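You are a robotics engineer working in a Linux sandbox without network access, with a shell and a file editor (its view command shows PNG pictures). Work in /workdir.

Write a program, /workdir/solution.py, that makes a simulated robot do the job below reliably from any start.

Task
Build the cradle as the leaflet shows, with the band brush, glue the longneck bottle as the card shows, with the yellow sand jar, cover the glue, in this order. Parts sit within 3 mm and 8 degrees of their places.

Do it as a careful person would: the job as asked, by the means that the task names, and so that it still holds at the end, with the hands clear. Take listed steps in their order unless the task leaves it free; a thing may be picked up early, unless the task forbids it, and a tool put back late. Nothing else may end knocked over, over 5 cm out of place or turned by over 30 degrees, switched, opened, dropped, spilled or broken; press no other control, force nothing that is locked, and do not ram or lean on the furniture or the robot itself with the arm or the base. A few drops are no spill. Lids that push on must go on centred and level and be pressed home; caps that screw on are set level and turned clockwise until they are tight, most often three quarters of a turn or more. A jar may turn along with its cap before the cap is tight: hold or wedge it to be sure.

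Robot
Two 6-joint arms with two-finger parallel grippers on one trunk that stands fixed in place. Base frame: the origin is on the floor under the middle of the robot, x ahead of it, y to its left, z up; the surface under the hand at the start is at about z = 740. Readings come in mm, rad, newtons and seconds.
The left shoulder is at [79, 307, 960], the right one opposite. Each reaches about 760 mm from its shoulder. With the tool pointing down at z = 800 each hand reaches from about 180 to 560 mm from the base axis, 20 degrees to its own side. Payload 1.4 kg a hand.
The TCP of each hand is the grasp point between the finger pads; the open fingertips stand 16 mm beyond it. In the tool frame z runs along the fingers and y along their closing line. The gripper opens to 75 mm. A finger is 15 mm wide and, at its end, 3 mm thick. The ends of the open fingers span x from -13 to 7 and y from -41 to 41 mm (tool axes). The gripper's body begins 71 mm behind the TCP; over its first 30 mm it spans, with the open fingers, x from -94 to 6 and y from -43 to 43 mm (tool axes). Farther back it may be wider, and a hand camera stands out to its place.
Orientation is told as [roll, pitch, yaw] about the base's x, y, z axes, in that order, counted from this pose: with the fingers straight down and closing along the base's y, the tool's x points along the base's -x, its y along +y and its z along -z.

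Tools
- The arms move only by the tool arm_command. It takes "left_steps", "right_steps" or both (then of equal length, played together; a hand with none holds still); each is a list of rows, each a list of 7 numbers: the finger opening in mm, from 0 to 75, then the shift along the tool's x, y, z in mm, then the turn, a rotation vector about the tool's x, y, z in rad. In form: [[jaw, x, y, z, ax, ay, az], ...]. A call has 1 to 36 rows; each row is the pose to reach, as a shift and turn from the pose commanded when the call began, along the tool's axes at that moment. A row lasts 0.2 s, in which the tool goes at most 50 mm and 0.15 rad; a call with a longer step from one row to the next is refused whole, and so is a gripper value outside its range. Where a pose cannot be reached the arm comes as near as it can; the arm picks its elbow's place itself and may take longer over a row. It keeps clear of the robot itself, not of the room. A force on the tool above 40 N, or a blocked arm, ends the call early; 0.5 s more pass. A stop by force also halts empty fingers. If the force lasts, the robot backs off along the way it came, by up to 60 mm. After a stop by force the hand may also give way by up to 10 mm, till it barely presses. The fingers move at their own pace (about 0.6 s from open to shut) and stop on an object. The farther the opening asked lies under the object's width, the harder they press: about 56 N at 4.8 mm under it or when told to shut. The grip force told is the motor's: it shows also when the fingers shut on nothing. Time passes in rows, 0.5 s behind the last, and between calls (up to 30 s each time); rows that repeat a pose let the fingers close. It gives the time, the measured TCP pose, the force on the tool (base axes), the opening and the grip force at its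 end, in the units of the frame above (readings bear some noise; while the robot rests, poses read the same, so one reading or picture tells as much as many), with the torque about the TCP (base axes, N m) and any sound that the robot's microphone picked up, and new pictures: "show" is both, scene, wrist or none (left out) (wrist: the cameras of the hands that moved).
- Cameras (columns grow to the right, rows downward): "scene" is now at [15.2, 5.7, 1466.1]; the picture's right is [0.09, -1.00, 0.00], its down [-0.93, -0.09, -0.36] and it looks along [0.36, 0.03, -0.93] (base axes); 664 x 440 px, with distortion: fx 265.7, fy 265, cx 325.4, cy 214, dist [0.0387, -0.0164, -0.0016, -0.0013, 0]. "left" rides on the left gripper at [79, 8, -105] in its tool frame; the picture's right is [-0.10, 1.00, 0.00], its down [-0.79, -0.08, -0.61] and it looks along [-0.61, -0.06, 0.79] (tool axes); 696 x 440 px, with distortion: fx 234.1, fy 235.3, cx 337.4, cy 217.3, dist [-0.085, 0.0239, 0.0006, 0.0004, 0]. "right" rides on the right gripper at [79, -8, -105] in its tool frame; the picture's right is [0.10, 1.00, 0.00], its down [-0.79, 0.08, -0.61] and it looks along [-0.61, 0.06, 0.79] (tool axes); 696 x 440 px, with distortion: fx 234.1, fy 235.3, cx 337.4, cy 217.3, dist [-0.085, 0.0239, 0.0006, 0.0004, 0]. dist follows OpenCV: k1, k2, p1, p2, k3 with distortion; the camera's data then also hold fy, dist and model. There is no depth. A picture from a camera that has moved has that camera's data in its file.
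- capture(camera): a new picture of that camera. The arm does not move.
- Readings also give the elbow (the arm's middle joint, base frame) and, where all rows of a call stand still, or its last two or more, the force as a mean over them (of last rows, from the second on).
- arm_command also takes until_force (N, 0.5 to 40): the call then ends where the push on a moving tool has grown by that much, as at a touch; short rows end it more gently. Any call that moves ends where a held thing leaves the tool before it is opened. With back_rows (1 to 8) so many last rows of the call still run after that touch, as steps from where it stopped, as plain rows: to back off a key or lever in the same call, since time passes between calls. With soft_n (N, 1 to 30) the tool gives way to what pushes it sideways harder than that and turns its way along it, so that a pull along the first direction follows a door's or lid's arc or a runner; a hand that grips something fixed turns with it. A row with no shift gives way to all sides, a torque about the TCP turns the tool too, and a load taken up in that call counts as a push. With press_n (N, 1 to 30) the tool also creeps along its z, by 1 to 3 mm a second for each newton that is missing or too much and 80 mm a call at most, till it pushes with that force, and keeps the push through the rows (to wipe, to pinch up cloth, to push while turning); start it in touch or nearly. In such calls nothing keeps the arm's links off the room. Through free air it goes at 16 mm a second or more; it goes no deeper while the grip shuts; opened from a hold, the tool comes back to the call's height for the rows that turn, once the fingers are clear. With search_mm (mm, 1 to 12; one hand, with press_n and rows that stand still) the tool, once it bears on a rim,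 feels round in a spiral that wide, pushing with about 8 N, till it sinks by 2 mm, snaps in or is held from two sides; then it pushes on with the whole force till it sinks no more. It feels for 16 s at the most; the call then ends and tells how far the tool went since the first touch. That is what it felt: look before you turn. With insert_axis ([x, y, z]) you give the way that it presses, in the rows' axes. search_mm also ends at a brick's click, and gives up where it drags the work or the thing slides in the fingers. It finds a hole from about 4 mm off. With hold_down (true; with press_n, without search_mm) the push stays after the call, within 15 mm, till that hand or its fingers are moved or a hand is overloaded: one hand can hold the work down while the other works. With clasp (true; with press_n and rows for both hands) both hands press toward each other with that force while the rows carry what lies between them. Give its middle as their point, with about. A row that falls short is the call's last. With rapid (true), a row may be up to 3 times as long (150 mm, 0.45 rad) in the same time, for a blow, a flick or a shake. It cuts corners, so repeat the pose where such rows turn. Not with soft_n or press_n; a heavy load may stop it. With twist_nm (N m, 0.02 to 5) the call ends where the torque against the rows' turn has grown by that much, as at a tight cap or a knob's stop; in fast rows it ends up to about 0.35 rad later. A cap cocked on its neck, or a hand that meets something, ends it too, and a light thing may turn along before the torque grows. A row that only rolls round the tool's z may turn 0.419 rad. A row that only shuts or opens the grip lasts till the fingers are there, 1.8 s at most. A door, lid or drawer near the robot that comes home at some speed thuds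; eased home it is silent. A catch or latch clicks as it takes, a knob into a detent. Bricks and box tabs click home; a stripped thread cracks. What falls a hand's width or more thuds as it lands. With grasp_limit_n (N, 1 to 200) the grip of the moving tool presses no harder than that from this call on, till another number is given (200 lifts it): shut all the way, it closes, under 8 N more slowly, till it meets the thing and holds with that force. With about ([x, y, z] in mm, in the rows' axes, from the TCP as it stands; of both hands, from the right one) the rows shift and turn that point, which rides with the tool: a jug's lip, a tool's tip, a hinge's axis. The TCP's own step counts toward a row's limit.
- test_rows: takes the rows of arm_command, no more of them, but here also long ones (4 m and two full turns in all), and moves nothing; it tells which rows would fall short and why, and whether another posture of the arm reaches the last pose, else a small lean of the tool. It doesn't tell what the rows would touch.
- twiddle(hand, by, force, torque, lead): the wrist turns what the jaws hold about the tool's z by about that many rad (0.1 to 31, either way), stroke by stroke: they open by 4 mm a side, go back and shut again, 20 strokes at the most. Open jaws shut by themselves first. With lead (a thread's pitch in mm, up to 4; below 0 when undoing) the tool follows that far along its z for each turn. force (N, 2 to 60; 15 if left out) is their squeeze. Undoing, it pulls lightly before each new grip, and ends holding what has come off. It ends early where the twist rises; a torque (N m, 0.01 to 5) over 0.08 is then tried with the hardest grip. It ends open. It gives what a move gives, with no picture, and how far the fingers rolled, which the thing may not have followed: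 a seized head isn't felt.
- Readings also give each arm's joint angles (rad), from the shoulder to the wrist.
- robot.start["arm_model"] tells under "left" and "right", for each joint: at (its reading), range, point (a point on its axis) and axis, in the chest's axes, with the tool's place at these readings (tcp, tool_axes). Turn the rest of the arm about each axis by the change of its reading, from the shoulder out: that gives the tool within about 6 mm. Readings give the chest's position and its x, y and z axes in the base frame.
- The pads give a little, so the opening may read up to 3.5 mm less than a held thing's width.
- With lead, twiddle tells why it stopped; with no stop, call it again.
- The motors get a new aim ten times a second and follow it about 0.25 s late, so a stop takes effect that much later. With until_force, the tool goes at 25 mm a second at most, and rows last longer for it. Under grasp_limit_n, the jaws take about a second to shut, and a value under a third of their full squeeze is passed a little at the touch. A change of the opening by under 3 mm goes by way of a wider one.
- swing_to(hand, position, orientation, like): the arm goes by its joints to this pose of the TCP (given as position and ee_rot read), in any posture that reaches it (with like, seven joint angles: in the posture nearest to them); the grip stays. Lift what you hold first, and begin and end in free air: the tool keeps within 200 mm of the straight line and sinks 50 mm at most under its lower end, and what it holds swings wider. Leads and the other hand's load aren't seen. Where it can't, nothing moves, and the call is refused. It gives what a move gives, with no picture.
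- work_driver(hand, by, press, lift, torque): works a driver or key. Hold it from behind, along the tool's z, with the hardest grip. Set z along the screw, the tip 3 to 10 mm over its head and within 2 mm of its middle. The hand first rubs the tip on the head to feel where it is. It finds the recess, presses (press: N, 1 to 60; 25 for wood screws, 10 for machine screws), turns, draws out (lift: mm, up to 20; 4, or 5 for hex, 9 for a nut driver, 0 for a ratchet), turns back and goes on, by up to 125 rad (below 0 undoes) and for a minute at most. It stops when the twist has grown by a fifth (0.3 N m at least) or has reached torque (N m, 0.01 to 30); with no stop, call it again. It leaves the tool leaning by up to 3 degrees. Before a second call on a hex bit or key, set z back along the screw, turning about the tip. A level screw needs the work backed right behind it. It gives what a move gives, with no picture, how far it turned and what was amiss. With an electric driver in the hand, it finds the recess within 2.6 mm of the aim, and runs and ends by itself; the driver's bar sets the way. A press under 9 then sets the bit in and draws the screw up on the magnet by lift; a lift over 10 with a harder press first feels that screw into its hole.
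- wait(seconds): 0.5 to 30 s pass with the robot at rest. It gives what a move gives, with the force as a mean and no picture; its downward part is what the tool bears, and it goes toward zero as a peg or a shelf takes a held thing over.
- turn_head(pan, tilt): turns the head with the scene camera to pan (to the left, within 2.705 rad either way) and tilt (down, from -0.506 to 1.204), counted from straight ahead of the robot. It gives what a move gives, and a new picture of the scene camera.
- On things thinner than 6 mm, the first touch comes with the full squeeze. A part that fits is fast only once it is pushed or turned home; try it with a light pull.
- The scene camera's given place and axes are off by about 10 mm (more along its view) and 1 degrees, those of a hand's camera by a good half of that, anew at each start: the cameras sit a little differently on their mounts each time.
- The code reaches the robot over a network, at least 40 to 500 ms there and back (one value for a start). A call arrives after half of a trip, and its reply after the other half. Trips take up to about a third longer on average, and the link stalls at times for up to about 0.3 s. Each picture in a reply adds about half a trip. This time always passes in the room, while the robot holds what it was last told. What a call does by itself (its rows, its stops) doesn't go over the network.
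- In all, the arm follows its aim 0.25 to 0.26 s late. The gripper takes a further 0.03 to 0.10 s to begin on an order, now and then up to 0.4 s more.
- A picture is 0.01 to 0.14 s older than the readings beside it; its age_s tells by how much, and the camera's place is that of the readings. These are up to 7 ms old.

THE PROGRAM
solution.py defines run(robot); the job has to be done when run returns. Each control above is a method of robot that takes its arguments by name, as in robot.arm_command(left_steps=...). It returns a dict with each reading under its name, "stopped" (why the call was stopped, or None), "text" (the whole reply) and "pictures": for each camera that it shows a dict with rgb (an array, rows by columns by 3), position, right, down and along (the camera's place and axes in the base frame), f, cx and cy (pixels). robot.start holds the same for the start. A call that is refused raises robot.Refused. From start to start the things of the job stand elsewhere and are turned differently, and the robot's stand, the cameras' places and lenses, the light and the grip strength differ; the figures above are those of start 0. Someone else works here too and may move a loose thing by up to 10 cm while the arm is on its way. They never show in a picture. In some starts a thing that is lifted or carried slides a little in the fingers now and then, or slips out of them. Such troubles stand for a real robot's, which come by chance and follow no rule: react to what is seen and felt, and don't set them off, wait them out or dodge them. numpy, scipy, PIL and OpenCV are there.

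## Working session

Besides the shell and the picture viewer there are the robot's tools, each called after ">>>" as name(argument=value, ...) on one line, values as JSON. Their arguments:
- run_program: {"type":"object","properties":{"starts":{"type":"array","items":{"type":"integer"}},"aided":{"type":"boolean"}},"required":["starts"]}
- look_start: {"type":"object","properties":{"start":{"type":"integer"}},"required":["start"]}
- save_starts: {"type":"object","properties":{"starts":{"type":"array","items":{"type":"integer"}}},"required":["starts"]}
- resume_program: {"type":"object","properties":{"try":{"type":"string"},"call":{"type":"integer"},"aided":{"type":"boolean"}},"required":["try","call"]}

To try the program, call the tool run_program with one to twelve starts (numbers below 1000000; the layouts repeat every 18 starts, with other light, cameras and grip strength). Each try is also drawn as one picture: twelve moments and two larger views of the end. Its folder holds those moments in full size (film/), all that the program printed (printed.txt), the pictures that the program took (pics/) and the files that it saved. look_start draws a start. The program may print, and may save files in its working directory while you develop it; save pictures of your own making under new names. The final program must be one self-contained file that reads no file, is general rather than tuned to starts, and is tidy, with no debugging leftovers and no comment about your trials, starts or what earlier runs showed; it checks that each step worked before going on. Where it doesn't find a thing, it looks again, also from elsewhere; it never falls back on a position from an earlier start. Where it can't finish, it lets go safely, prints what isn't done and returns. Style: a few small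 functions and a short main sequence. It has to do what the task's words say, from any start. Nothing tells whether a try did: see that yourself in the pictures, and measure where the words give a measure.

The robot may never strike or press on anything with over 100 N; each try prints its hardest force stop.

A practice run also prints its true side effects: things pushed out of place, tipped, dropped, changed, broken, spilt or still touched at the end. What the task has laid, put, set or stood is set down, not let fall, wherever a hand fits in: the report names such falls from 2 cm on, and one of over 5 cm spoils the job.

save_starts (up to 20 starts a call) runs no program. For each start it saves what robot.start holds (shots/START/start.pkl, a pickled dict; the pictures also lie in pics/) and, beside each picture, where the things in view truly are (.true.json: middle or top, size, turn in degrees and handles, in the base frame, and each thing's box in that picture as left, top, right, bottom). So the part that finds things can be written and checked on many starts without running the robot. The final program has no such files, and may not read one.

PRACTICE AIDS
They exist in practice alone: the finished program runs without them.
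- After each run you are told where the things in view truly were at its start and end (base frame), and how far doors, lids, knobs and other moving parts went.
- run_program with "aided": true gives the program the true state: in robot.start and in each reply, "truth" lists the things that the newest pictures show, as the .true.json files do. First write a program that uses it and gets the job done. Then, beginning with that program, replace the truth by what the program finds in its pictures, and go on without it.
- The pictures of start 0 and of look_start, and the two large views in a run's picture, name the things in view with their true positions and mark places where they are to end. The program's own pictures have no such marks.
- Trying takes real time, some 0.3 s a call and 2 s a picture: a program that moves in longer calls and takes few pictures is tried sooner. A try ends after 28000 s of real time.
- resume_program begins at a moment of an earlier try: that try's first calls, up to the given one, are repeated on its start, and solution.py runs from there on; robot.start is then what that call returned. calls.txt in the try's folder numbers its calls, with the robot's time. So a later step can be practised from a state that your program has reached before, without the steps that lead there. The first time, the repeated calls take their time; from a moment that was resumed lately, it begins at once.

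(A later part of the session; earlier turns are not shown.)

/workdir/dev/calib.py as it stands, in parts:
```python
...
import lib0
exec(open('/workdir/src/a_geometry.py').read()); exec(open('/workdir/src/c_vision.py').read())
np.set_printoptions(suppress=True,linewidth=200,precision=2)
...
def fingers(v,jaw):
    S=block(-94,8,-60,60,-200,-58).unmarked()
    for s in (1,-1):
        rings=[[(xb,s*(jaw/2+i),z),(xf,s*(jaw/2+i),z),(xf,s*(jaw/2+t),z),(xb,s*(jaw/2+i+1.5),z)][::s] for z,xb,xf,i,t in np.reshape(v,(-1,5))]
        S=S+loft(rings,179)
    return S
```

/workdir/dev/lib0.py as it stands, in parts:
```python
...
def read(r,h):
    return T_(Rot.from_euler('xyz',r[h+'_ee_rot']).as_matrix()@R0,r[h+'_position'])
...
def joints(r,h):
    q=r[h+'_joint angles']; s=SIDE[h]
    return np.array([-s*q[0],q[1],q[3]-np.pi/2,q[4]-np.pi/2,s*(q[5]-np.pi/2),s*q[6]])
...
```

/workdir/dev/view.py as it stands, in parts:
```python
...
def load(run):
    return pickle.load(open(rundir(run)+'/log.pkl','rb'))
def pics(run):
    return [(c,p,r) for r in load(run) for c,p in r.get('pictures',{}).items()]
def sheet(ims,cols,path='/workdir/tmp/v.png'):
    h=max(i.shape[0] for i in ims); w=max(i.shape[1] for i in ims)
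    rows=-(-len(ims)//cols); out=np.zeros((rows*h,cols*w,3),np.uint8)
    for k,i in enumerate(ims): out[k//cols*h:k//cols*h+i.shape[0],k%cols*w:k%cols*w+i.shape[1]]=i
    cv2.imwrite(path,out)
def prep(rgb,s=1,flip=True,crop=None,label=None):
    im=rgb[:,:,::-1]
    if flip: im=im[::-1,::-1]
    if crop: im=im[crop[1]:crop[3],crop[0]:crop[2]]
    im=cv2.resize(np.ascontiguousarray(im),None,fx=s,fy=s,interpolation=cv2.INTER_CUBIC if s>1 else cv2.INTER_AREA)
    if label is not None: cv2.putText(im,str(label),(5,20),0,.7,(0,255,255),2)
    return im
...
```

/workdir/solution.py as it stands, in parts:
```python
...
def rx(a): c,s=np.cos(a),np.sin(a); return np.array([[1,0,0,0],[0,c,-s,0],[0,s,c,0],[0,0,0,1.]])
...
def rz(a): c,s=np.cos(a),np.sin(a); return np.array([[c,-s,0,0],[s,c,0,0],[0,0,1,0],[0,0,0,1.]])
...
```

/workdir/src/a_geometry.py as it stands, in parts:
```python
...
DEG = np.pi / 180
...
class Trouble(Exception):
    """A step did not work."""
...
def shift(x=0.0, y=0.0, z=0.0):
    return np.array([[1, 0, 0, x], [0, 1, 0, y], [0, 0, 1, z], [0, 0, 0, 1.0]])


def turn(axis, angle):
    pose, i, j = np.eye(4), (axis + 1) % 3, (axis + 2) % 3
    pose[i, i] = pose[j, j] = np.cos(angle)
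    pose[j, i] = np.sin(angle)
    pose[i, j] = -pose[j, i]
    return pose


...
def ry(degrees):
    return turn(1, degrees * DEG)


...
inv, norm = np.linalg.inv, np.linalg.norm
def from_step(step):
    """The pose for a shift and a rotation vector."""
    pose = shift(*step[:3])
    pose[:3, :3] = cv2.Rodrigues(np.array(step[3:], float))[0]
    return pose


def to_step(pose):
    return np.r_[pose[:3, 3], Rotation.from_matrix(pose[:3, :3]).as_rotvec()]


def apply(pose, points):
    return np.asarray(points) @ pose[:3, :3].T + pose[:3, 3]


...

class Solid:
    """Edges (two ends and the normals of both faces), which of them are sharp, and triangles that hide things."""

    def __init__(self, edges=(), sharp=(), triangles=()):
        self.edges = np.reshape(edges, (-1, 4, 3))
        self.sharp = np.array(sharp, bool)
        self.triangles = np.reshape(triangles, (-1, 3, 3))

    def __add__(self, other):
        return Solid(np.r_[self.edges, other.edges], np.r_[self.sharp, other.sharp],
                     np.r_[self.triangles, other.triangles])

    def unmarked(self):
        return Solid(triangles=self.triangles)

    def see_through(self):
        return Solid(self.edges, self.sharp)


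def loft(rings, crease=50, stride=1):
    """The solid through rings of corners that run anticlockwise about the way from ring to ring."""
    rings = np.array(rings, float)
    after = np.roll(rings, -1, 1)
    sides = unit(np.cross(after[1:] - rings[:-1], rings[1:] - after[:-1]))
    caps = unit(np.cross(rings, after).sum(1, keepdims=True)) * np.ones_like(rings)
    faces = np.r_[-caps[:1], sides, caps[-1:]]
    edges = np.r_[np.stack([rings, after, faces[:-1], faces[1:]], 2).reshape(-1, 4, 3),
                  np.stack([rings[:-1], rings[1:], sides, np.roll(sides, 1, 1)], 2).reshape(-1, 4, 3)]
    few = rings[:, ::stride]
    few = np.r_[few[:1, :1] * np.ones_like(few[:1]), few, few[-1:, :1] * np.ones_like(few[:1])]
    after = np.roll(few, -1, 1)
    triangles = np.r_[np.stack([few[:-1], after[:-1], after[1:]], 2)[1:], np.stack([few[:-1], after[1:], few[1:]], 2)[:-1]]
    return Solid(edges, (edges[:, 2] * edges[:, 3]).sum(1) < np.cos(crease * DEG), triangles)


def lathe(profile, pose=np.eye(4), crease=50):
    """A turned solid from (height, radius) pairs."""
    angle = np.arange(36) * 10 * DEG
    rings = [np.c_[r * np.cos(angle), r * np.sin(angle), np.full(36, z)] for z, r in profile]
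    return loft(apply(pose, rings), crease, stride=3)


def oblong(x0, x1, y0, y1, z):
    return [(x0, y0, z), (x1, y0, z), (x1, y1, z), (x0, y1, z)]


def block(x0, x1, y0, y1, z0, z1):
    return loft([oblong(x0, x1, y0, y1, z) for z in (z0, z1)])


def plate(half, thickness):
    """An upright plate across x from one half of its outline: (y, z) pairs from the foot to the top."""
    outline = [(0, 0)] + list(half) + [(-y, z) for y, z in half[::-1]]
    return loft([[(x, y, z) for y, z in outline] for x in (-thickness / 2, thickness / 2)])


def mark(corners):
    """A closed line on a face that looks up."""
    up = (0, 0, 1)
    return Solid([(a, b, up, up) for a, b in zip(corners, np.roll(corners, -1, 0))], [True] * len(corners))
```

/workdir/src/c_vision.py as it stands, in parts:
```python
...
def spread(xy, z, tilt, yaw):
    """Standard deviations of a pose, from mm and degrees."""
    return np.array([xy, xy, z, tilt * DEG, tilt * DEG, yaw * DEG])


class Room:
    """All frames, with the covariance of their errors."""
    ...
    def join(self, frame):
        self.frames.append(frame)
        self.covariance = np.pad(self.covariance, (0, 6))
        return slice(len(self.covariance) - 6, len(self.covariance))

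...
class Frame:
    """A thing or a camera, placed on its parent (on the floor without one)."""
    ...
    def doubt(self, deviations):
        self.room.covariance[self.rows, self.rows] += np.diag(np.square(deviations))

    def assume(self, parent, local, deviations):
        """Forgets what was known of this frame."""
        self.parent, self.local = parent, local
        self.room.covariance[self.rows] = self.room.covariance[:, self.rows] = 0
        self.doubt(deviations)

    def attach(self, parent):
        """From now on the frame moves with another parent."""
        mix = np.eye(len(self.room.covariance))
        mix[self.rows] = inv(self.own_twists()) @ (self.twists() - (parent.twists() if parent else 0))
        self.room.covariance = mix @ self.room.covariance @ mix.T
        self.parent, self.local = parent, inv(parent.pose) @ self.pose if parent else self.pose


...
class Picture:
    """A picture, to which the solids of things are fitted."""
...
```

View /workdir/tmp/v.png

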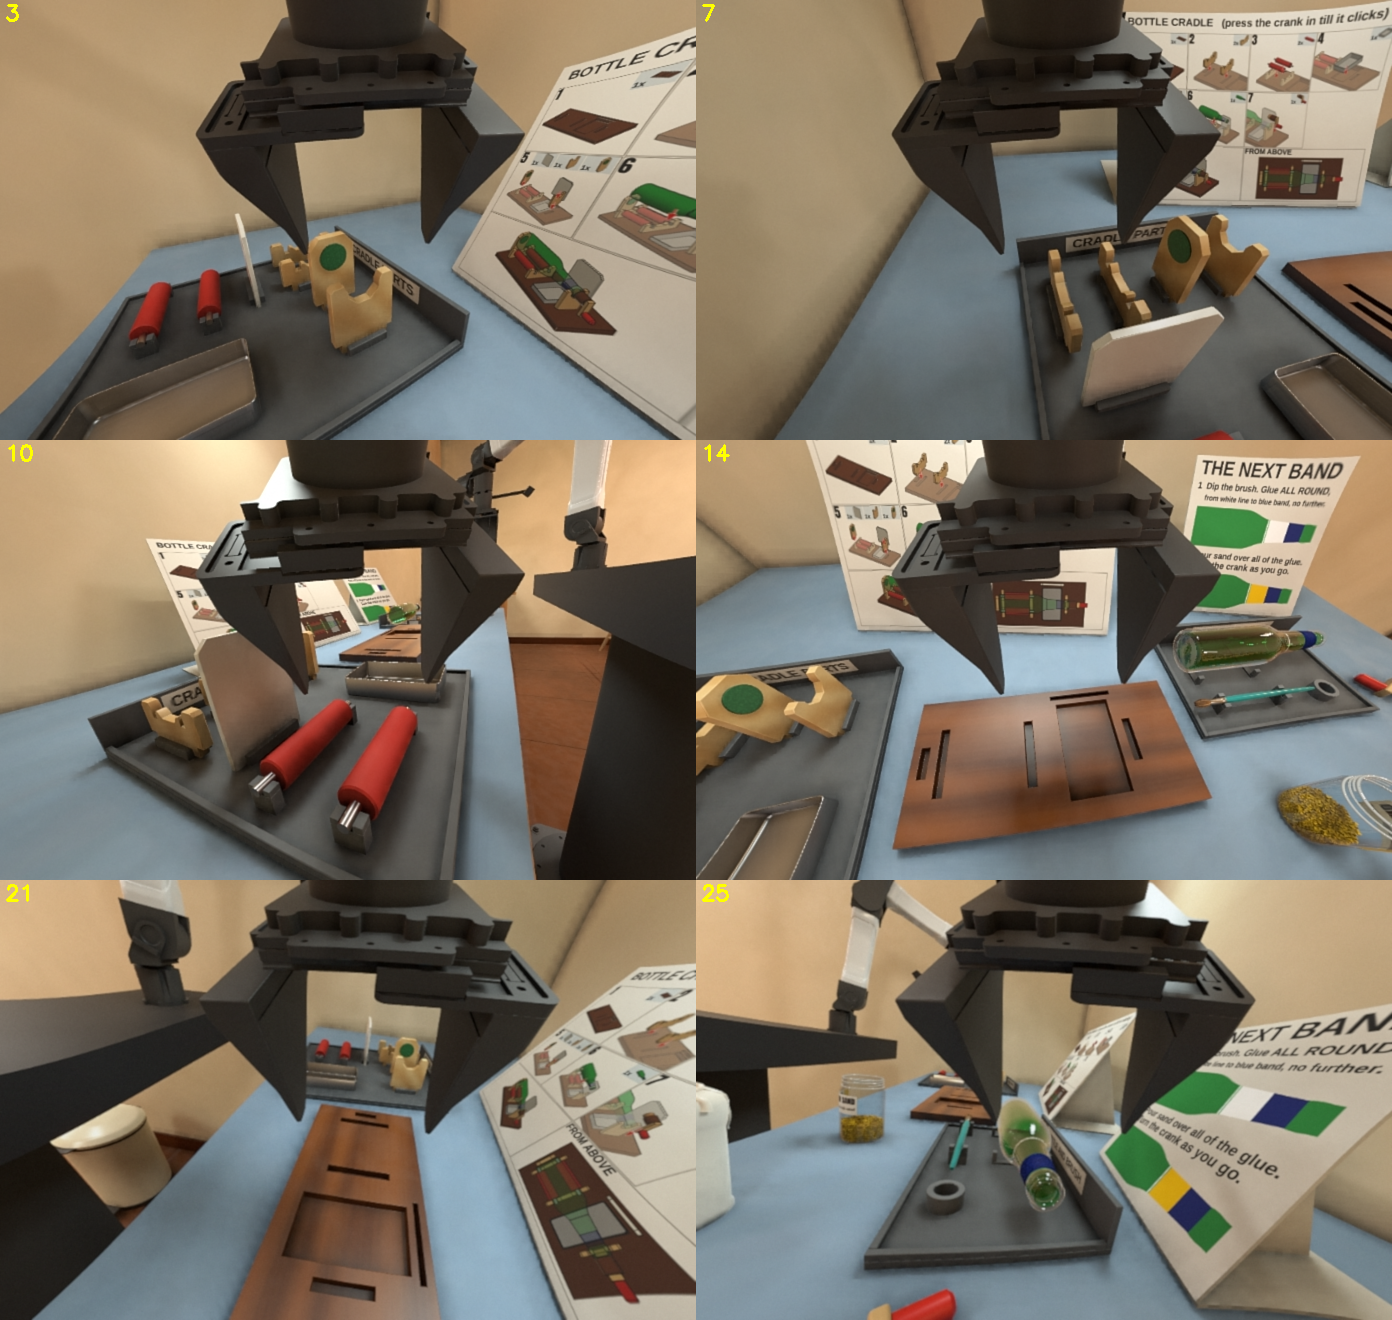

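```bash
cd /workdir && python3 - <<'E'
import re
s=open('src/a_geometry.py').read()
old=s[s.index('class Solid:'):s.index('def loft(')]
new='''class Solid:
    """Edges (two ends and the normals of both faces), which of them are sharp, triangles that hide things,
    and boxes to keep clear of (middle, half size, and which two axes span a round section)."""

    def __init__(self, edges=(), sharp=(), triangles=(), boxes=()):
        self.edges = np.reshape(edges, (-1, 4, 3))
        self.sharp = np.array(sharp, bool)
        self.triangles = np.reshape(triangles, (-1, 3, 3))
        self.boxes = np.reshape(boxes, (-1, 3, 3))

    def __add__(self, other):
        return Solid(np.r_[self.edges, other.edges], np.r_[self.sharp, other.sharp],
                     np.r_[self.triangles, other.triangles], np.r_[self.boxes, other.boxes])

    def unmarked(self):
        return Solid(triangles=self.triangles, boxes=self.boxes)

    def see_through(self):
        return Solid(self.edges, self.sharp, boxes=self.boxes)


'''
s=s.replace(old,new)
s=s.replace('''    return Solid(edges, (edges[:, 2] * edges[:, 3]).sum(1) < np.cos(crease * DEG), triangles)
''','''    low, high = rings.min((0, 1)), rings.max((0, 1))
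    box = (low + high) / 2, (high - low) / 2, (abs(caps[0, 0]) < 0.5) * (stride > 1)
    return Solid(edges, (edges[:, 2] * edges[:, 3]).sum(1) < np.cos(crease * DEG), triangles, box)
''')
open('src/a_geometry.py','w').write(s)
s=open('src/c_vision.py').read()
s=s.replace('''    def assume(self, parent''','''    def fade(self, keep, deviations):
        """Keeps only a share of what was known of a small passing error."""
        self.local = from_step(keep * to_step(self.local))
        self.room.covariance[self.rows] *= keep
        self.room.covariance[:, self.rows] *= keep
        self.doubt(deviations * np.sqrt(1 - keep ** 2))

    def assume(self, parent''')
open('src/c_vision.py','w').write(s)
E
cat > src/b_shapes.py <<'E'
# ---------------------------------------------------------------- the things of the job

ALONG_X = ry(90)
SLOTS = [(-136.6, 0, 9.6, 32.5), (-117.6, 0, 9.6, 70.6), (-24.6, 0, 9.6, 70.6),
         (42.1, 0, 63.2, 105.5), (42.1, 62.1, 74.7, 5.3), (89.1, 0, 9.6, 48.5)]
BED = sum((mark(oblong(x - dx / 2, x + dx / 2, y - dy / 2, y + dy / 2, 0)) for x, y, dx, dy in SLOTS),
          block(-150, 150, -72, 72, -16, 0))
CHEEK = plate([(34.5, 0), (34.5, 10.8), (44.9, 10.8), (44.9, 39.1), (41.8, 41.7), (29.9, 41.7), (27.5, 37.5),
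               (27.5, 26.6), (20.4, 26.6), (20.4, 32.3), (18.8, 35.6), (10, 28.8)], 8.7)
FORK = plate([(23.7, 0), (23.7, 11), (29.8, 11), (29.8, 65.4), (27.2, 69), (17.7, 69), (13.8, 55.9), (6.3, 48.4)], 8.7)
STOP = (plate([(15.5, 0), (15.5, 11), (23.7, 11), (23.7, 73.8), (13.9, 85.7)], 8.7)
        + lathe([(-6, 14.9), (6, 14.9)], shift(z=63.7) @ ALONG_X))
GUARD = plate([(37.1, 0), (37.1, 88.3), (29.2, 95.9)], 4.7)
ROLLER = lathe([(-41, 10), (-40, 11), (40, 11), (41, 10)], ALONG_X) + lathe([(-54.4, 2.5), (54.4, 2.5)], ALONG_X)
PAN = loft([[(26 * np.sign(np.cos(q)) + 5 * np.cos(q + a), 47 * np.sign(np.sin(q)) + 5 * np.sin(q + a), z)
             for q in np.arange(45, 360, 90) * DEG for a in np.arange(-45, 46, 30) * DEG] for z in (0, 22)])
BOTTLE = (lathe([(0, 27.5), (4, 30.2), (118, 30.2), (128, 27.8), (142, 20.7)], ALONG_X, 80)
          + lathe([(142, 20.7), (152, 18), (162, 17), (184.7, 15.2)], ALONG_X, 179)
          + lathe([(184.7, 15.1), (208, 13.2)], ALONG_X) + lathe([(208, 13.1), (227.5, 13.1)], ALONG_X))
CRANK = (lathe([(0, 7.5), (2, 9), (14.2, 9)], ALONG_X) + lathe([(14.2, 11.8), (40.7, 11.8)], ALONG_X)
         + block(40.7, 48.3, -8.9, 36, -7.1, 7.1) + lathe([(48.3, 6.8), (72.2, 6.8), (73.7, 5.3)], shift(y=27.2) @ ALONG_X))
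BRUSH = lathe([(-91.5, 1), (-87, 4.5), (-81, 5.3), (-72, 2.4), (-50, 3.2), (-35, 4.3), (20, 3.6), (70, 2.6), (91, 1.8)],
              ALONG_X, 60)
GLUE_JAR = (lathe([(0, 30), (5, 32.4), (68, 32.4), (76, 30), (80.7, 23.7)], crease=80)
            + lathe([(80.7, 23.7), (93.6, 23.7)]))
SAND_JAR = lathe([(0, 21), (3, 22.8), (62, 22.8), (68, 21.5), (77.3, 21.5)], crease=70)


def tray(half_depth):
    return (block(-130, 130, -half_depth, half_depth, 0, 10.5).see_through()
            + block(-130, 130, half_depth - 5.3, half_depth, 6, 42)
            + mark(oblong(-125.7, 125.7, 4.3 - half_depth, half_depth - 4.3, 10.5)))


# Sections of a finger: z, its back and front in x, its inner and outer face in y.
FINGER = np.array([(-60, -66, 8.9, 2.3, 23.4), (-49.5, -64.5, 5.9, 3.4, 23.1), (-12.2, -30.3, 5.7, 1, 7.6),
                   (1.5, -18.2, 5.6, 0.2, 5.2), (15.4, -5.7, 5.4, 0.2, 2.8)])


def finger_rings(sections, opening, side):
    half = 0.504 * opening
    return np.array([[(back, half + inner, z), (front, half + inner, z), (front, half + outer, z),
                      (back, half + inner + 1.5, z)][::side] for z, back, front, inner, outer in sections]) * (1, side, 1)


def gripper(opening):
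    return sum((loft(finger_rings(FINGER, opening, side), 179) for side in (1, -1)),
               block(-94, 8, -60, 60, -200, -58).unmarked())

E
cat > src/d_arm.py <<'E'
# ---------------------------------------------------------------- the arms

LINKS = [shift(*link) for link in ((0, 0, 60), (20, 0, 0), (0, 0, 264), (245, 0, 60), (0, 0, -74), (0, 0, 0))]
AXES = (2, 1, 1, 1, 0, 2)
DOWN = ry(180)
FLANGE = shift(-44, 0, -166.3) @ DOWN
LOWEST = np.array([-2.5, -1.536, -1.536, -3.107, -1.536, -2.059])
HIGHEST = np.array([2.5, 2.059, 1.483, -0.035, 1.536, 2.059])
BACKLASH = np.array([4.7, 1.3, 1.3, 1.3, 1.3, 1.3]) / 1000
FRICTION = np.array([(4.3, 21, 12, 14, 15, 13), (4, 28, 20, 14, 15, 13)]) / 1000
STIFFNESS = np.array([80, 80, 80, 10, 10, 10]) * 1000.0
CAMERA_MOUNTS = {"left": (79, 8, -105, -0.497, -0.5475, 1.602), "right": (79, -8, -105, -0.5335, -0.4837, 1.4157)}
PASSING_ERROR = spread(0.9, 0.8, 0.15, 0.15)


def chain(angles):
    """The poses of the six joints and of the tool, from the arm's foot."""
    poses = [np.eye(4)]
    for link, axis, angle in zip(LINKS, AXES, angles):
        poses.append(poses[-1] @ link @ turn(axis, angle))
    return np.array(poses[1:] + [poses[-1] @ FLANGE])


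def unchain(pose):
    """The joint angles that give the tool this pose, or None if it is too far."""
    wrist = inv(LINKS[0]) @ pose @ inv(FLANGE)
    swing = np.arctan2(wrist[1, 3], wrist[0, 3])
    wrist = turn(2, -swing) @ wrist
    pitch = np.arctan2(wrist[0, 2], wrist[2, 2])
    x, z = wrist[0, 3] - 20 + 74 * np.sin(pitch), wrist[2, 3] + 74 * np.cos(pitch)
    upper, fore = 264, np.hypot(245, 60)
    cosine = (x * x + z * z - upper ** 2 - fore ** 2) / (2 * upper * fore)
    if abs(cosine) > 1:
        return None
    bend = np.arccos(cosine)
    shoulder, elbow = np.arctan2(x, z) - np.arctan2(fore * np.sin(bend), upper + fore * cosine), bend - np.arctan2(245, 60)
    return np.array([swing, shoulder, elbow, pitch - shoulder - elbow,
                     -np.arcsin(np.clip(wrist[1, 2], -1, 1)), np.arctan2(wrist[1, 0], wrist[1, 1])])


def rows_needed(way):
    """How many rows each step between these joint angles takes at full speed."""
    poses = np.array([chain(angles)[-1] for angles in way])
    turns = np.arccos(np.clip(((poses[1:, :3, :3] * poses[:-1, :3, :3]).sum((1, 2)) - 1) / 2, -1, 1))
    return np.max([norm(np.diff(poses[:, :3, 3], axis=0), axis=1) / 48, turns / 0.145,
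                   abs(np.diff(way, axis=0)).max(1) / 0.25], 0) + 1e-9


def resample(way, marks, wanted):
    return np.array([np.interp(wanted, marks, joint) for joint in np.transpose(way)]).T


def paced(way, pace):
    """The way's joint angles row by row, easing in and out."""
    marks = np.r_[0, rows_needed(way).cumsum()]
    row = np.arange(int(marks[-1] / pace + min(3.0, 1 + 3 * marks[-1] / pace)))
    steps = np.minimum(1, np.minimum(0.5 * (row + 1), 0.33 * (row[::-1] + 1)))
    return resample(way, marks, marks[-1] * steps.cumsum() / steps.sum())


class Joints(Frame):
    """The end of an arm; its `local` holds the errors of the joints' readings."""

    readings = np.zeros(6)

    @property
    def pose(self):
        return self.parent.pose @ chain(self.readings + self.local)[-1]

    def correct(self, change):
        self.local = self.local + change

    def own_twists(self, angles=None):
        poses = self.parent.pose @ chain(self.readings + self.local if angles is None else angles)
        axes = poses[range(6), :3, AXES]
        return np.c_[np.cross(poses[:6, :3, 3], axes), axes].T


class Arm:
    """Moves to true poses: it allows for the errors of the readings, for backlash, friction and load."""

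    def __init__(self, robot, room, name, side):
        self.robot, self.name, self.side = robot, name, side
        self.foot, self.joints = Frame(room, "foot"), Joints(room, "joints")
        self.tool, self.camera = Frame(room, "gripper"), Frame(room, "camera")
        self.foot.assume(None, shift(60, 300 * side, 900) @ turn(1, -0.018), (10, 3, 4, 0.004, 0.007, 0.002))
        self.joints.assume(self.foot, np.array([0, 0, 0.01, 0, 0, 0]), (0.008, 0.008, 0.01, 0.05, 0.03, 0.04))
        self.tool.assume(self.joints, np.eye(4), PASSING_ERROR)
        self.camera.assume(self.tool, from_step(CAMERA_MOUNTS[name]), spread(3, 7, 0.5, 0.5))
        self.friction, self.held = FRICTION.copy(), None
        self.note(robot.start, None)
        self.aim, self.jaw = self.motors, self.opening

    @property
    def angles(self):
        return self.joints.readings + self.joints.local

    def note(self, reply, rests):
        """Takes in the readings; `rests` are the joints' readings where each last turned back."""
        q, side = reply[self.name + "_joint angles"], self.side
        self.motors = np.array([-side * q[0], q[1], q[3] - np.pi / 2, q[4] - np.pi / 2, side * (q[5] - np.pi / 2), side * q[6]])
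        readings = self.motors if rests is None else np.clip(rests, self.motors - BACKLASH, self.motors + BACKLASH)
        self.tool.fade(np.exp(-0.02 - norm(readings - self.joints.readings) / 0.3), PASSING_ERROR)
        self.joints.readings, self.reply = readings, reply
        self.opening = reply[self.name + "_gripper_width"]
        self.tool.solid = gripper(self.opening)

    def solve(self, pose, margin=0.04):
        """The true joint angles for a pose of the tool, or None if it is out of reach."""
        angles = unchain(inv(self.foot.pose) @ pose @ inv(self.tool.local))
        return angles if angles is not None and self.leeway(angles) > margin else None

    def leeway(self, angles):
        motors = angles - self.joints.local
        return min((motors - LOWEST).min(), (HIGHEST - motors).min())

    def give(self, angles, push):
        """How far the joints yield to the held thing's weight and to a push (a point of the tool and a force)."""
        loads = [push] if push else []
        if self.held:
            loads.append((apply(self.held.local, self.held.middle), (0, 0, self.held.weight)))
        twists, pose = self.joints.own_twists(angles), self.foot.pose @ chain(angles)[-1]
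        return sum((np.r_[force, np.cross(apply(pose, point), force)] for point, force in loads), np.zeros(6)) @ twists / STIFFNESS

    def steps(self, way, push=None):
        """The rows that lead the joints along a way of true angles."""
        at, self.rests, self.sense, aims = self.joints.readings, self.joints.readings, np.zeros(6), [self.aim]
        for angles, ahead in zip(way, np.r_[way[1:], way[-1:]]):
            wanted = angles - self.joints.local + 0.6 * (ahead - angles) * (np.arange(6) > 2)
            moves = abs(wanted - at) > (0.001, 0.0015, 0.0015, 0.0005, 0.0005, 0.002)
            sense = np.where(moves, np.sign(wanted - at), self.sense)
            self.rests, self.sense, at = np.where(sense != self.sense, at, self.rests), sense, np.where(moves, wanted, at)
            friction = np.where(sense > 0, *self.friction)
            friction[1] += 6.5e-5 * (norm(chain(angles)[4, :2, 3]) - 400)
            self.wanted = at + sense * BACKLASH
            aims.append(self.wanted + sense * friction + self.give(angles, push))
        marks = np.r_[0, np.ceil(rows_needed(aims)).cumsum()]
        return np.clip(resample(aims, marks, np.arange(marks[-1]) + 1), LOWEST + 0.005, HIGHEST - 0.005)

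    def send(self, aims, **options):
        for first in range(0, len(aims), 36):
            origin, part = inv(chain(self.aim)[-1]), aims[first:first + 36]
            rows = [[float(self.jaw), *to_step(origin @ chain(aim)[-1]).tolist()] for aim in part]
            reply = self.robot.arm_command(**{self.name + "_steps": rows}, **options)
            self.aim = part[-1]
            self.note(reply, self.rests)
            if reply["stopped"] or "out of reach" in reply["text"] or "press_n" in options:
                self.regain()
                break
        self.rests = self.joints.readings
        return reply

    def regain(self):
        """After a call that ended by itself, aims the motors at where they stand."""
        self.aim = np.clip(self.motors, LOWEST + 0.005, HIGHEST - 0.005)
        pose = shift(60, 300 * self.side, 900) @ chain(self.aim)[-1] @ DOWN
        self.note(self.robot.swing_to(hand=self.name, position=pose[:3, 3].tolist(),
                                      orientation=Rotation.from_matrix(pose[:3, :3]).as_euler("xyz").tolist()), self.rests)

    def follow(self, way, pace=0.8, push=None, **options):
        reply = self.send(self.steps(paced([self.angles, *way], pace), push), **options)
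        if reply["stopped"] and not options:
            raise Trouble(f"the {self.name} arm stopped: {reply['stopped']}")
        if not push and not options:
            short = np.clip(self.sense * (self.wanted - self.motors), -0.006, 0.006)
            self.friction += 0.4 * short * [self.sense > 0, self.sense < 0]
            self.friction = np.clip(self.friction, 0.4 * FRICTION, 1.8 * FRICTION)
        return reply

    def straight(self, start, goal):
        step = to_step(inv(start) @ goal)
        way = [self.solve(start @ from_step(step * t), 0.01) for t in np.linspace(0, 1, int(norm(step) / 10) + 2)[1:]]
        if any(angles is None for angles in way):
            raise Trouble(f"a place is out of the {self.name} arm's reach")
        return way

    def slide(self, *goals, pace=0.25, **options):
        """Moves the tool in straight lines."""
        poses = [self.tool.pose, *goals]
        return self.follow(sum((self.straight(a, b) for a, b in zip(poses, goals)), []), pace, **options)

    def trim(self, goal, point=(0, 0, 0), within=0.4, weights=(1, 1, 0.15)):
        """Brings a point of the tool close to its place, with the wrist alone where that will do."""
        for _ in range(4):
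            pose, twists = self.tool.pose, self.joints.own_twists()
            weight = np.r_[weights, 15, 15, 45]
            miss = weight * np.r_[apply(goal, point) - apply(pose, point), to_step(goal @ inv(pose))[3:]]
            if norm(miss[[0, 1, 2, 5]]) < within:
                return
            slopes = weight[:, None] * np.r_[twists[:3] + np.cross(twists[3:].T, apply(pose, point)).T, twists[3:]]
            change = np.r_[0, 0, 0, np.linalg.lstsq(slopes[:, 3:], miss, rcond=None)[0]]
            if norm(miss - slopes @ change) < 0.6:
                self.follow([self.angles + change])
            else:
                self.slide(goal)

    def rest(self, rows=1, **options):
        self.rests = self.joints.readings
        return self.send([self.aim] * rows, **options)

    def grip(self, opening, **options):
        self.jaw = opening
        self.rest(**options)

    def look(self):
        return Picture(self.camera, self.rest(show="wrist")["pictures"][self.name])

E
python3 - <<'E'
import json
for i in (0,1,5,7,8,9,15,16):
    for t in json.load(open(f'/workdir/tmp/true{i}.json')):
        if 'leaflet' in t['name'] or 'card' in t['name']: print(i,t)
E
python3 - <<'E'
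import sys; sys.path.insert(0,'/workdir/dev')
from view import *
ims=[]
for s in ('7:2','7:27','7:43','7:22'):
    c,p,r=[x for x in pics(s) if x[0]=='scene'][1]; ims.append(prep(p['rgb'],1.3,False,(20,20,644,330)))
sheet(ims,2)
E
```

```text
(no output)
```

View /workdir/tmp/v.png

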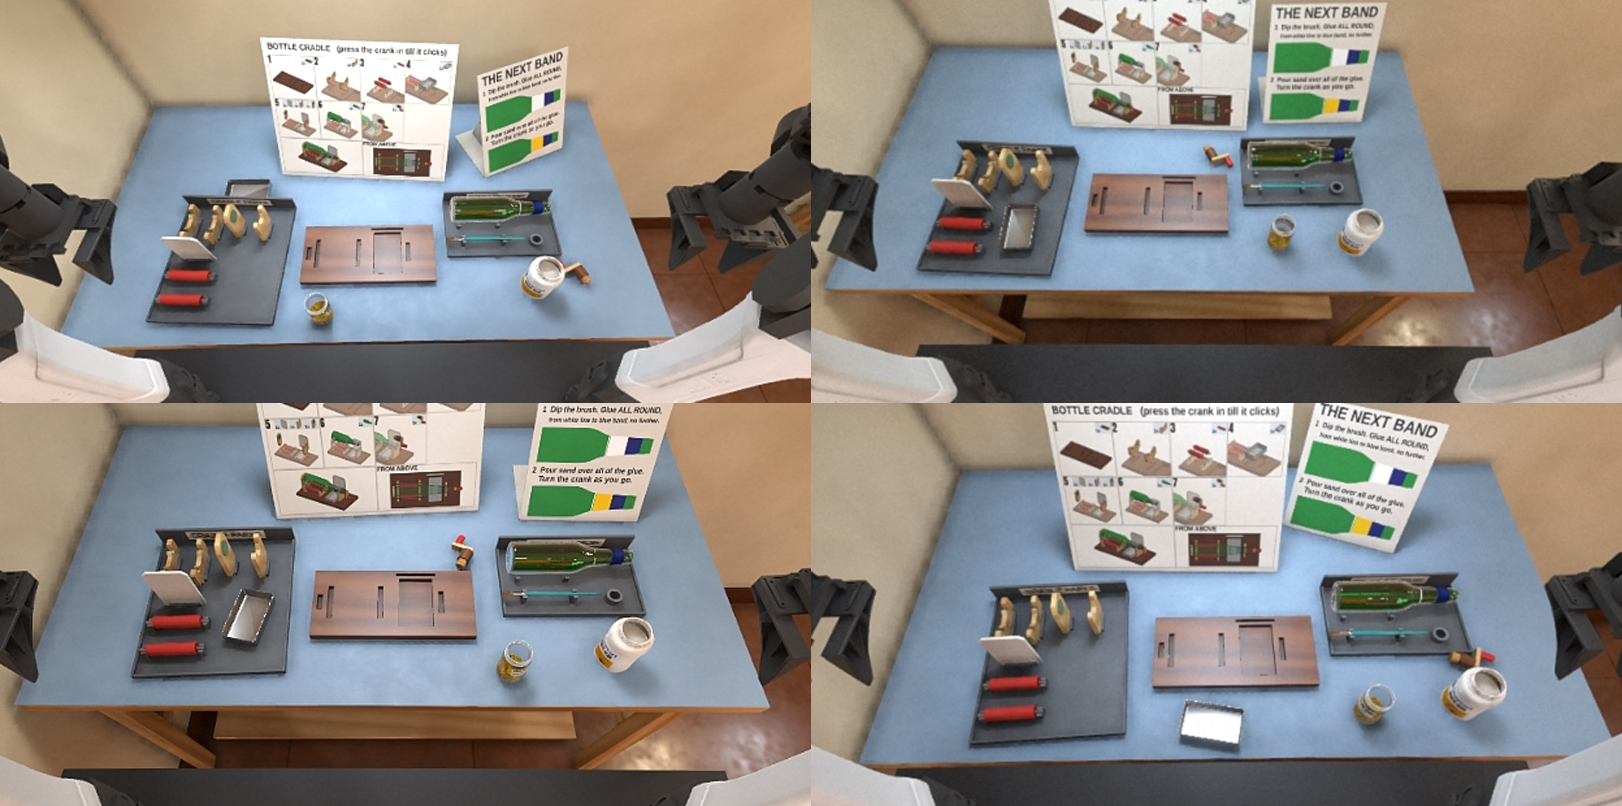

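```bash
cd /workdir && sed -i 's/LOWEST = np.array(\[-2.5, -1.536, -1.536,/LOWEST = np.array([-2.5, -1.536, -1.15,/' src/d_arm.py && cat > src/e_plan.py <<'E'
# ---------------------------------------------------------------- keeping clear

HAND_BALLS = np.array([(x, y, -80, 20) for x in (-76, -44, -12) for y in (-26, 0, 26)]
                      + [(-44, 0, -120, 38), (-44, 0, -166, 42), (82, 0, -112, 22), (40, 0, -125, 16)], float)
FINGER_CUTS = resample(FINGER, FINGER[:, 0], (-55, -40, -26, -12, -5, 1.5, 8, 15.4))
PARKED = shift(220, 0, 1030)


def balls_at(pose, balls):
    return np.c_[apply(pose, balls[:, :3]), balls[:, 3]]


def hand_balls(opening):
    rings = np.concatenate([finger_rings(FINGER_CUTS, opening, side) for side in (1, -1)])
    points = np.r_[rings[:, 1:].reshape(-1, 3), rings[:, 2:].mean(1)]
    return np.r_[HAND_BALLS, np.pad(points, ((0, 0), (0, 1)))]


def link_balls(poses):
    elbow, wrist = poses[2:4, :3, 3]
    return np.c_[wrist + np.linspace(0, 1, 5)[:, None] * (elbow - wrist), np.full(5, 48)]


class Space:
    """What an arm has to keep clear of: the things on the table, the fixtures and the other arm."""

    def __init__(self, arm, ignore=(), opening=None):
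        self.arm, other = arm, arm.other
        things = [frame for frame in arm.tool.room.frames
                  if isinstance(frame, Thing) and frame.local is not None and frame not in (arm.held, *ignore)]
        boxes = np.concatenate([thing.solid.boxes for thing in things])
        views = np.array([shift(*-box[0]) @ inv(thing.pose) for thing in things for box in thing.solid.boxes])
        self.turns, self.shifts = views[:, :3, :3].transpose(0, 2, 1), views[:, None, :3, 3]
        self.halves, self.round = boxes[:, 1:2], boxes[:, 2:]
        poses = other.foot.pose @ chain(other.angles)
        self.others = np.r_[link_balls(poses), balls_at(poses[-1], np.r_[HAND_BALLS, [(-25, 0, -25, 35)]])]
        self.balls = hand_balls(arm.opening if opening is None else opening)
        if arm.held:
            corners = apply(arm.held.local, arm.held.solid.edges[:, 0])
            self.balls = np.r_[self.balls, np.pad(corners[::len(corners) // 90 + 1], ((0, 0), (0, 1)))]

    def distances(self, points):
        offsets = abs(points @ self.turns + self.shifts)
        offsets = np.where(self.round, norm(offsets * self.round, axis=2, keepdims=True), offsets) - self.halves
        outside = np.sqrt((np.maximum(offsets, 0) ** 2 * (1 - self.round / 2)).sum(2))
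        return (outside + np.minimum(offsets.max(2), 0)).min(0)

    def clearance(self, angles):
        poses = self.arm.foot.pose @ chain(angles)
        balls = np.r_[link_balls(poses), balls_at(poses[-1], self.balls)]
        apart = norm(balls[:, None, :3] - self.others[:, :3], axis=2) - self.others[:, 3] - 10
        return (np.minimum(self.distances(balls[:, :3]), apart.min(1)) - balls[:, 3]).min()

    def strain(self, *poses):
        """How awkward these poses of the tool are; infinite if one is out of reach or blocked."""
        way = [self.arm.solve(pose) for pose in poses]
        if any(angles is None for angles in way):
            return np.inf
        clearance, leeway = min(map(self.clearance, way)), min(map(self.arm.leeway, way))
        return np.inf if clearance < 0 else 12 / (min(clearance, 20) + 1) + 0.3 / min(leeway, 0.7)

    def route(self, goal, allowed):
        """A clear way to these joint angles, raised as far as is needed."""
        start = self.arm.angles
        ends = self.clearance(start), self.clearance(goal)
        for attempt in range(150):
            shares = np.array([0, 1]) + RANDOM.uniform(0, 0.35, 2) * (1, -1)
            rises = np.outer(RANDOM.uniform(0.3, 1, 2), (0, -1, 0, 1, 0, 0)) * min(0.03 * attempt, 0.45)
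            vias = start + np.outer(shares, goal - start) + rises + RANDOM.normal(size=(2, 6)) * min(0.004 * attempt, 0.3)
            corners = np.array([start, *vias, goal])
            marks = np.r_[0, (abs(np.diff(corners, axis=0)) * (450, 450, 350, 240, 170, 120)).max(1).cumsum()]
            along = np.linspace(0, marks[-1], int(marks[-1] / 15) + 2)
            needs = np.minimum(22, np.minimum(ends[0] + 0.2 * along, ends[1] + 0.2 * along[::-1])) - 3
            way = resample(corners, marks, along)
            if all(self.arm.leeway(angles) > 0 and allowed(self.arm.foot.pose @ chain(angles)[-1])
                   and self.clearance(angles) > need for angles, need in zip(way[1:], needs[1:])):
                return way[1:]
        raise Trouble(f"no clear way for the {self.arm.name} arm")


def travel(arm, pose, pace=0.8, allowed=lambda pose: True):
    goal = arm.solve(pose, 0.01)
    if goal is None:
        raise Trouble(f"a place is out of the {arm.name} arm's reach")
    if abs(goal - arm.angles).max() > 0.01:
        arm.follow(Space(arm).route(goal, allowed), pace)


def park(arm):
    pose = shift(y=370 * arm.side) @ PARKED @ DOWN
    if norm(arm.tool.place - pose[:3, 3]) > 25:
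        travel(arm, pose)


def easiest(options, strain, what):
    """The option (a cost and more) for which cost and strain together are least."""
    best, least = None, np.inf
    for cost, *option in sorted(options, key=lambda option: option[0]):
        if cost + 1 < least and (total := cost + strain(*option)) < least:
            best, least = option, total
    if best is None:
        raise Trouble(f"found no way to {what}")
    print('  easiest', what, round(least, 2))  # DEBUG
    return best


# ---------------------------------------------------------------- things and their grips

class Thing(Frame):
    """A thing on the table.  `grips` are (cost, pose of the tool in its axes), at a place of that width."""

    def __init__(self, room, name, solid, grips=(), width=0, weight=0.2, middle=(0, 0, 0), squeeze=50):
        super().__init__(room, name, solid)
        self.grips, self.width, self.weight, self.middle, self.squeeze = grips, width, weight, middle, squeeze
        self.opening = min(75, width + 22)


def grips(point, yaws, pitches=range(-40, 41, 10), rolls=(0,), back=0):
    """Grips from above: pitched about the closing line, rolled about a round thing's axis, drawn back along the fingers."""
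    return [((pitch / 35) ** 2 + (roll / 35) ** 2, shift(*point) @ rz(yaw) @ rx(roll) @ ry(pitch) @ shift(z=back) @ DOWN)
            for yaw in yaws for pitch in pitches for roll in rolls]


def up(height, pose):
    return shift(z=height) @ pose

E
cat > src/f_bench.py <<'E'
class Bench:
    """The robot and all things of the job."""

    def __init__(self, robot):
        self.robot, self.room = robot, Room()
        self.left, self.right = Arm(robot, self.room, "left", 1), Arm(robot, self.room, "right", -1)
        self.left.other, self.right.other = self.right, self.left
        self.head = Frame(self.room, "head")
        thing, across, along, rolls = lambda *a, **k: Thing(self.room, *a, **k), (90, -90), (0, 180), range(-45, 46, 15)
        self.fixtures = thing("fixtures", (block(-200, 155, -430, 430, 0, 897) + block(0, 2000, -2000, 2000, 0, TABLE)).unmarked())
        self.fixtures.assume(None, np.eye(4), np.zeros(6))
        self.parts_tray, self.bottle_tray = thing("parts tray", tray(149.5)), thing("bottle tray", tray(80))
        self.bed = thing("bed", BED, grips((-4.6, 0, 8), across), 30, 4)
        self.cheeks = [thing("cheek", CHEEK, grips((0, 0, 31), across), 9) for _ in range(2)]
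        self.rollers = [thing("roller", ROLLER, grips((0, 0, 0), along, (-30, -15, 0, 15, 30), rolls, 6), 22, 0.4) for _ in range(2)]
        self.pan = thing("pan", PAN, grips((0, 0, 28), across), 62)
        self.guard = thing("guard", GUARD, grips((0, 0, 82), across), 5)
        self.fork = thing("fork", FORK, grips((0, 0, 42), across), 9)
        self.stop = thing("end stop", STOP, grips((0, 0, 70), across), 10)
        self.bottle = thing("bottle", BOTTLE, grips((85, 0, 0), along, (-30, -15, 0, 15, 30), rolls), 60, 2, (95, 0, 0))
        self.crank = thing("crank", CRANK)
        self.brush = thing("brush", BRUSH)
        self.glue_jar = thing("glue jar", GLUE_JAR)
        self.sand_jar = thing("sand jar", SAND_JAR)


def near_things(arm, thing):
    """The thing and those that rest on the same support within sight."""
    support = thing.parent or thing
    return [thing] + [other for other in thing.room.frames if other is not thing and support in (other, other.parent)
                      and norm(other.place - arm.tool.place) < 260]


def calibrate(arm):
    """Finds the hand camera's place from the fingers."""
    arm.look().fit(arm.tool)


def choose_grip(arm, thing, seats, lift):
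    space, there = Space(arm, [thing], thing.opening), Space(arm, [thing], thing.width + 10)
    pose = thing.pose
    return easiest([(cost, grip, seat) for cost, grip in thing.grips for seat in seats],
                   lambda grip, seat: space.strain(pose @ grip, pose @ grip @ shift(z=-45), up(lift, pose @ grip))
                   + there.strain(seat @ grip, up(lift, seat @ grip)), f"grip the {thing.name}")[0]


def pick(arm, thing, seats, lift=35):
    grip = choose_grip(arm, thing, seats, lift)
    arm.jaw = 60
    travel(arm, up(35, thing.pose @ grip @ shift(z=-60)))
    if not arm.look().fit(*near_things(arm, thing), need=0.35):
        raise Trouble(f"the {thing.name} is not where it was")
    grip = choose_grip(arm, thing, seats, lift)
    arm.jaw = thing.opening
    travel(arm, thing.pose @ grip @ shift(z=-42))
    if not arm.look().fit(thing):
        raise Trouble(f"the {thing.name} is not where it was")
    arm.slide(thing.pose @ grip @ shift(z=-32), thing.pose @ grip)
    arm.look().fit(thing)
    arm.trim(thing.pose @ grip, within=0.8, weights=(1, 1, 0.5))
    arm.grip(0, grasp_limit_n=thing.squeeze)
    if abs(arm.opening - thing.width + 1) > 4:
        raise Trouble(f"missed the {thing.name}")
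    thing.attach(arm.tool)
    thing.doubt(spread(1, 0.5, 2, 2))
    arm.held = thing
    arm.slide(up(lift, arm.tool.pose))
    if not arm.look().fit(thing, arm.tool):
        raise Trouble(f"the {thing.name} is not in the hand")


def release(arm, support, back=45):
    thing, arm.held = arm.held, None
    thing.attach(support)
    thing.doubt(spread(1, 1.5, 1.5, 1.5))
    arm.follow([arm.angles])
    arm.grip(min(75, thing.width + 12))
    arm.slide(arm.tool.pose @ shift(z=-back), pace=0.35)

E
cat > dev/debug.py <<'E'

# ======================================================= DEBUG
import pickle, os, time, sys, traceback
np.set_printoptions(suppress=True, linewidth=200, precision=2)
LOG=[]; NFIT=[0]; TRUTH={}
NAMES={'bed':'cradle bed','cheek':'roller cheek','roller':'rubber roller','end stop':'end stop','fork':'neck fork','pan':'catch pan','guard':'sand guard','bottle':'longneck bottle','crank':'crank cork','brush':'band brush','sand jar':'yellow sand jar','glue jar':'glue jar','parts tray':'cradle parts tray','bottle tray':'bottle and brush tray'}
CENTRE={'bed':(0,0,-8),'cheek':(0,0,21),'roller':(0,0,0),'end stop':(0,0,43),'fork':(0,0,34.5),'pan':(0,0,11),'guard':(0,0,48),'bottle':(114,0,0),'crank':(37,12,0),'brush':(0,0,0),'sand jar':(0,0,39),'glue jar':(0,0,47),'parts tray':(0,0,21),'bottle tray':(0,0,21)}
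class Spy:
    def __init__(s,robot): s._r=robot; s.start=robot.start; s.Refused=robot.Refused; s.n=0; s.t=robot.start.get('time_s',0); s.keep(robot.start,'start',{}); globals()['SPY']=s
    def keep(s,r,name,k):
        s.t=r.get('time_s',s.t)
        if r.get('truth'): TRUTH['now']=r['truth']
        LOG.append(dict({a:b for a,b in r.items() if a!='pictures'},call=name,args=k,n=s.n))
        extra={a:b for a,b in r.items() if not a.startswith(('left_','right_','chest','head')) and a not in('time_s','text','pictures','truth') and b}
        if extra and name!='start': print(f'   [{s.n} t={s.t:.0f}]',name,extra)
    def __getattr__(s,name):
        f=getattr(s._r,name)
        def g(**k):
            s.n+=1; r=f(**k); s.keep(r,name,k); return r
        return g
def truth_error(thing):
    if thing.name not in NAMES: return ''
    c=apply(thing.pose,CENTRE[thing.name]); T=[np.array(t['centre'])-c for t in TRUTH.get('now',[]) if t['name']==NAMES[thing.name]]
    return min(T,key=norm).round(1) if T else ''
def draw(pic,name,label=''):
    s=2; im=cv2.resize(np.ascontiguousarray(pic.rgb[:,:,::-1]),None,fx=s,fy=s,interpolation=cv2.INTER_CUBIC)
    if getattr(pic,'last',None):
        for p,g,c in zip(*pic.last[:3]): cv2.circle(im,tuple(np.int32(((p+.5)*s-.5)*8)),7,(0,255,0) if c>.3 and abs(g)<1 else (255,0,255),-1,cv2.LINE_AA,3)
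    if pic.camera.name=='camera': im=np.ascontiguousarray(im[::-1,::-1])
    cv2.imwrite(name,im,[cv2.IMWRITE_JPEG_QUALITY,88])
_fit=Picture.fit
def fit(self,*things,**k):
    t=time.process_time(); self.last=None; rel=inv(self.camera.pose)@things[0].pose
    r=_fit(self,*things,**k); NFIT[0]+=1
    d=to_step(inv(rel)@inv(self.camera.pose)@things[0].pose); d[3:]/=DEG
    print(f'  fit{NFIT[0]} [{SPY.n} t={SPY.t:.0f}]','+'.join(t.name for t in things[:2]),len(things),f'{self.last[3]:.2f}' if self.last else None,'' if r else 'FAIL','moved',d.round(1),'truth',truth_error(things[0]))
    draw(self,f'fit{NFIT[0]:03d}.jpg'); return r
Picture.fit=fit
_send=Arm.send
def send(self,aims,**k):
    m0=self.motors.copy(); r=_send(self,aims,**k)
    LOG[-1].update(hand=self.name,aims=np.array(aims),before=m0,motors=self.motors.copy(),wanted=getattr(self,'wanted',None),sense=getattr(self,'sense',None),held=self.held and self.held.name,tool=self.tool.pose,caller=[f.name for f in traceback.extract_stack()[-6:-1]])
    return r
Arm.send=send
def rel(a,b):
    d=to_step(inv(a)@b); d[3:]/=DEG; return d.round(2)
def from_truth(b):
    T={t['name']:t for t in TRUTH['now']}
    def P(n,z): t=T[NAMES[n]]; return shift(t['centre'][0]+2,t['centre'][1]-2,z)@rz(t['yaw'])
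    sp=spread(4,.05,.02,1.5)
    b.bed.assume(None,P('bed',756),sp); b.parts_tray.assume(None,P('parts tray',740),sp); b.bottle_tray.assume(None,P('bottle tray',740),sp)
    b.glue_jar.assume(None,P('glue jar',740),sp); b.sand_jar.assume(None,P('sand jar',740),sp); b.pan.assume(None,P('pan',T['catch pan']['centre'][2]-11),sp)
    b.crank.assume(None,P('crank',T['crank cork']['centre'][2])@rz(-90)@shift(-37,-12,0),spread(4,2,5,5))
    for th,L in zip([*b.cheeks,b.stop,b.fork,b.guard,*b.rollers],[shift(-95,75,6),shift(-40,75,6),shift(15,75,6),shift(75,75,6),shift(-62,-2,6)@rz(90),shift(-62,-105,22),shift(-62,-50,22)]): th.assume(b.parts_tray,L,spread(.5,.2,.5,.5))
    b.bottle.assume(b.bottle_tray,shift(-116,28,39),spread(.7,.3,.3,.3)); b.brush.assume(b.bottle_tray,shift(-42.4,-45,25.3),spread(.7,.3,.7,.3))
def checkpoint(b,name):
    F=b.room.frames
    st=dict(cov=b.room.covariance,frames=[(f.name,f.local,F.index(f.parent) if f.parent else None) for f in F],arms=[dict(aim=a.aim,jaw=a.jaw,friction=a.friction,readings=a.joints.readings,held=F.index(a.held) if a.held else None) for a in (b.left,b.right)],extra={k:v for k,v in b.__dict__.items() if isinstance(v,(np.ndarray,float,int,tuple))})
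    pickle.dump(st,open(f'ck_{name}.pkl','wb')); print('CHECKPOINT',name,'call',SPY.n,'t',SPY.t)
def restore(b,path):
    st=pickle.load(open(path,'rb')); F=b.room.frames; n=len(st['cov']); b.room.covariance[:n,:n]=st['cov']; b.__dict__.update(st['extra'])
    for f,(n,l,p) in zip(F,st['frames']): assert f.name==n; f.local=l; f.parent=None if p is None else F[p]
    for a,s in zip((b.left,b.right),st['arms']): a.aim,a.jaw,a.friction,a.joints.readings=s['aim'],s['jaw'],s['friction'],s['readings']; a.held=None if s['held'] is None else F[s['held']]
_run=globals().get('run')
def run(robot):
    try: (globals().get('experiment') or _run)(Spy(robot))
    except Exception: traceback.print_exc(file=sys.stdout)
    finally: pickle.dump(LOG,open('log.pkl','wb')); print('END calls',SPY.n,'t',SPY.t,'cpu',round(time.process_time()))
E
cat > dev/build.sh <<'E'
#!/bin/bash
# build.sh            -> final program ; build.sh debug [experiment.py] -> with the harness
cd /workdir
if [ -z "$1" ]; then for f in src/*.py; do cat $f; echo; done | grep -v '# DEBUG' > solution.py
else (for f in src/*.py; do cat $f; echo; done; cat dev/debug.py $2) > solution.py; fi
python3 -c "exec(open('solution.py').read())" && wc -l solution.py
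E
chmod +x dev/build.sh
cat > dev/e2.py <<'E'
def experiment(robot):
    b=Bench(robot); L=b.left
    for a in (b.left,b.right): park(a); calibrate(a)
    robot.turn_head(pan=0,tilt=1.1); from_truth(b)
    for k,(th,loc) in enumerate([(b.cheeks[0],shift(-117.6,0,-11)),(b.cheeks[1],shift(-24.6,0,-11)),(b.fork,shift(89.1,0,-11)),(b.guard,shift(42.1,62.1,-11)@rz(90))]):
        print('=====',th.name)
        locs=[loc,loc@rz(180)]
        pick(L,th,[b.bed.pose@l for l in locs]); print('in hand',rel(np.eye(4),th.local),L.opening)
        sp=Space(L,[b.bed])
        loc,=easiest([(0,l) for l in locs],lambda l: sp.strain(b.bed.pose@l@inv(th.local),up(35,b.bed.pose@l@inv(th.local))),'seat')
        goal=lambda h: up(h,b.bed.pose@loc@inv(th.local))
        st=lambda tag: print(tag,rel(b.bed.pose@loc,th.pose),'F',L.reply['left_wrist_force'],'aim-m',(L.aim-L.motors)*1000)
        travel(L,goal(45)); st('hover'); L.look().fit(b.bed,th); st('seen')
        L.slide(goal(14)); st('low'); L.look().fit(b.bed,th); st('seen')
        L.trim(goal(14),th.local[:3,3]); st('trim'); L.look().fit(b.bed,th); st('seen')
        L.slide(goal(6),pace=.08,push=(th.local[:3,3],(0,0,-.01))); st('down'); L.look().fit(b.bed,th); st('seen')
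        r=L.rest(2,press_n=8,search_mm=4,insert_axis=(-L.tool.pose[2,:3]).tolist()); print(r['text'][:300]); st('searched'); L.look().fit(b.bed,th); st('seen')
        release(L,b.bed); L.look().fit(th,b.bed); st('released')
E
dev/build.sh debug dev/e2.py
```

```text
944 solution.py
```

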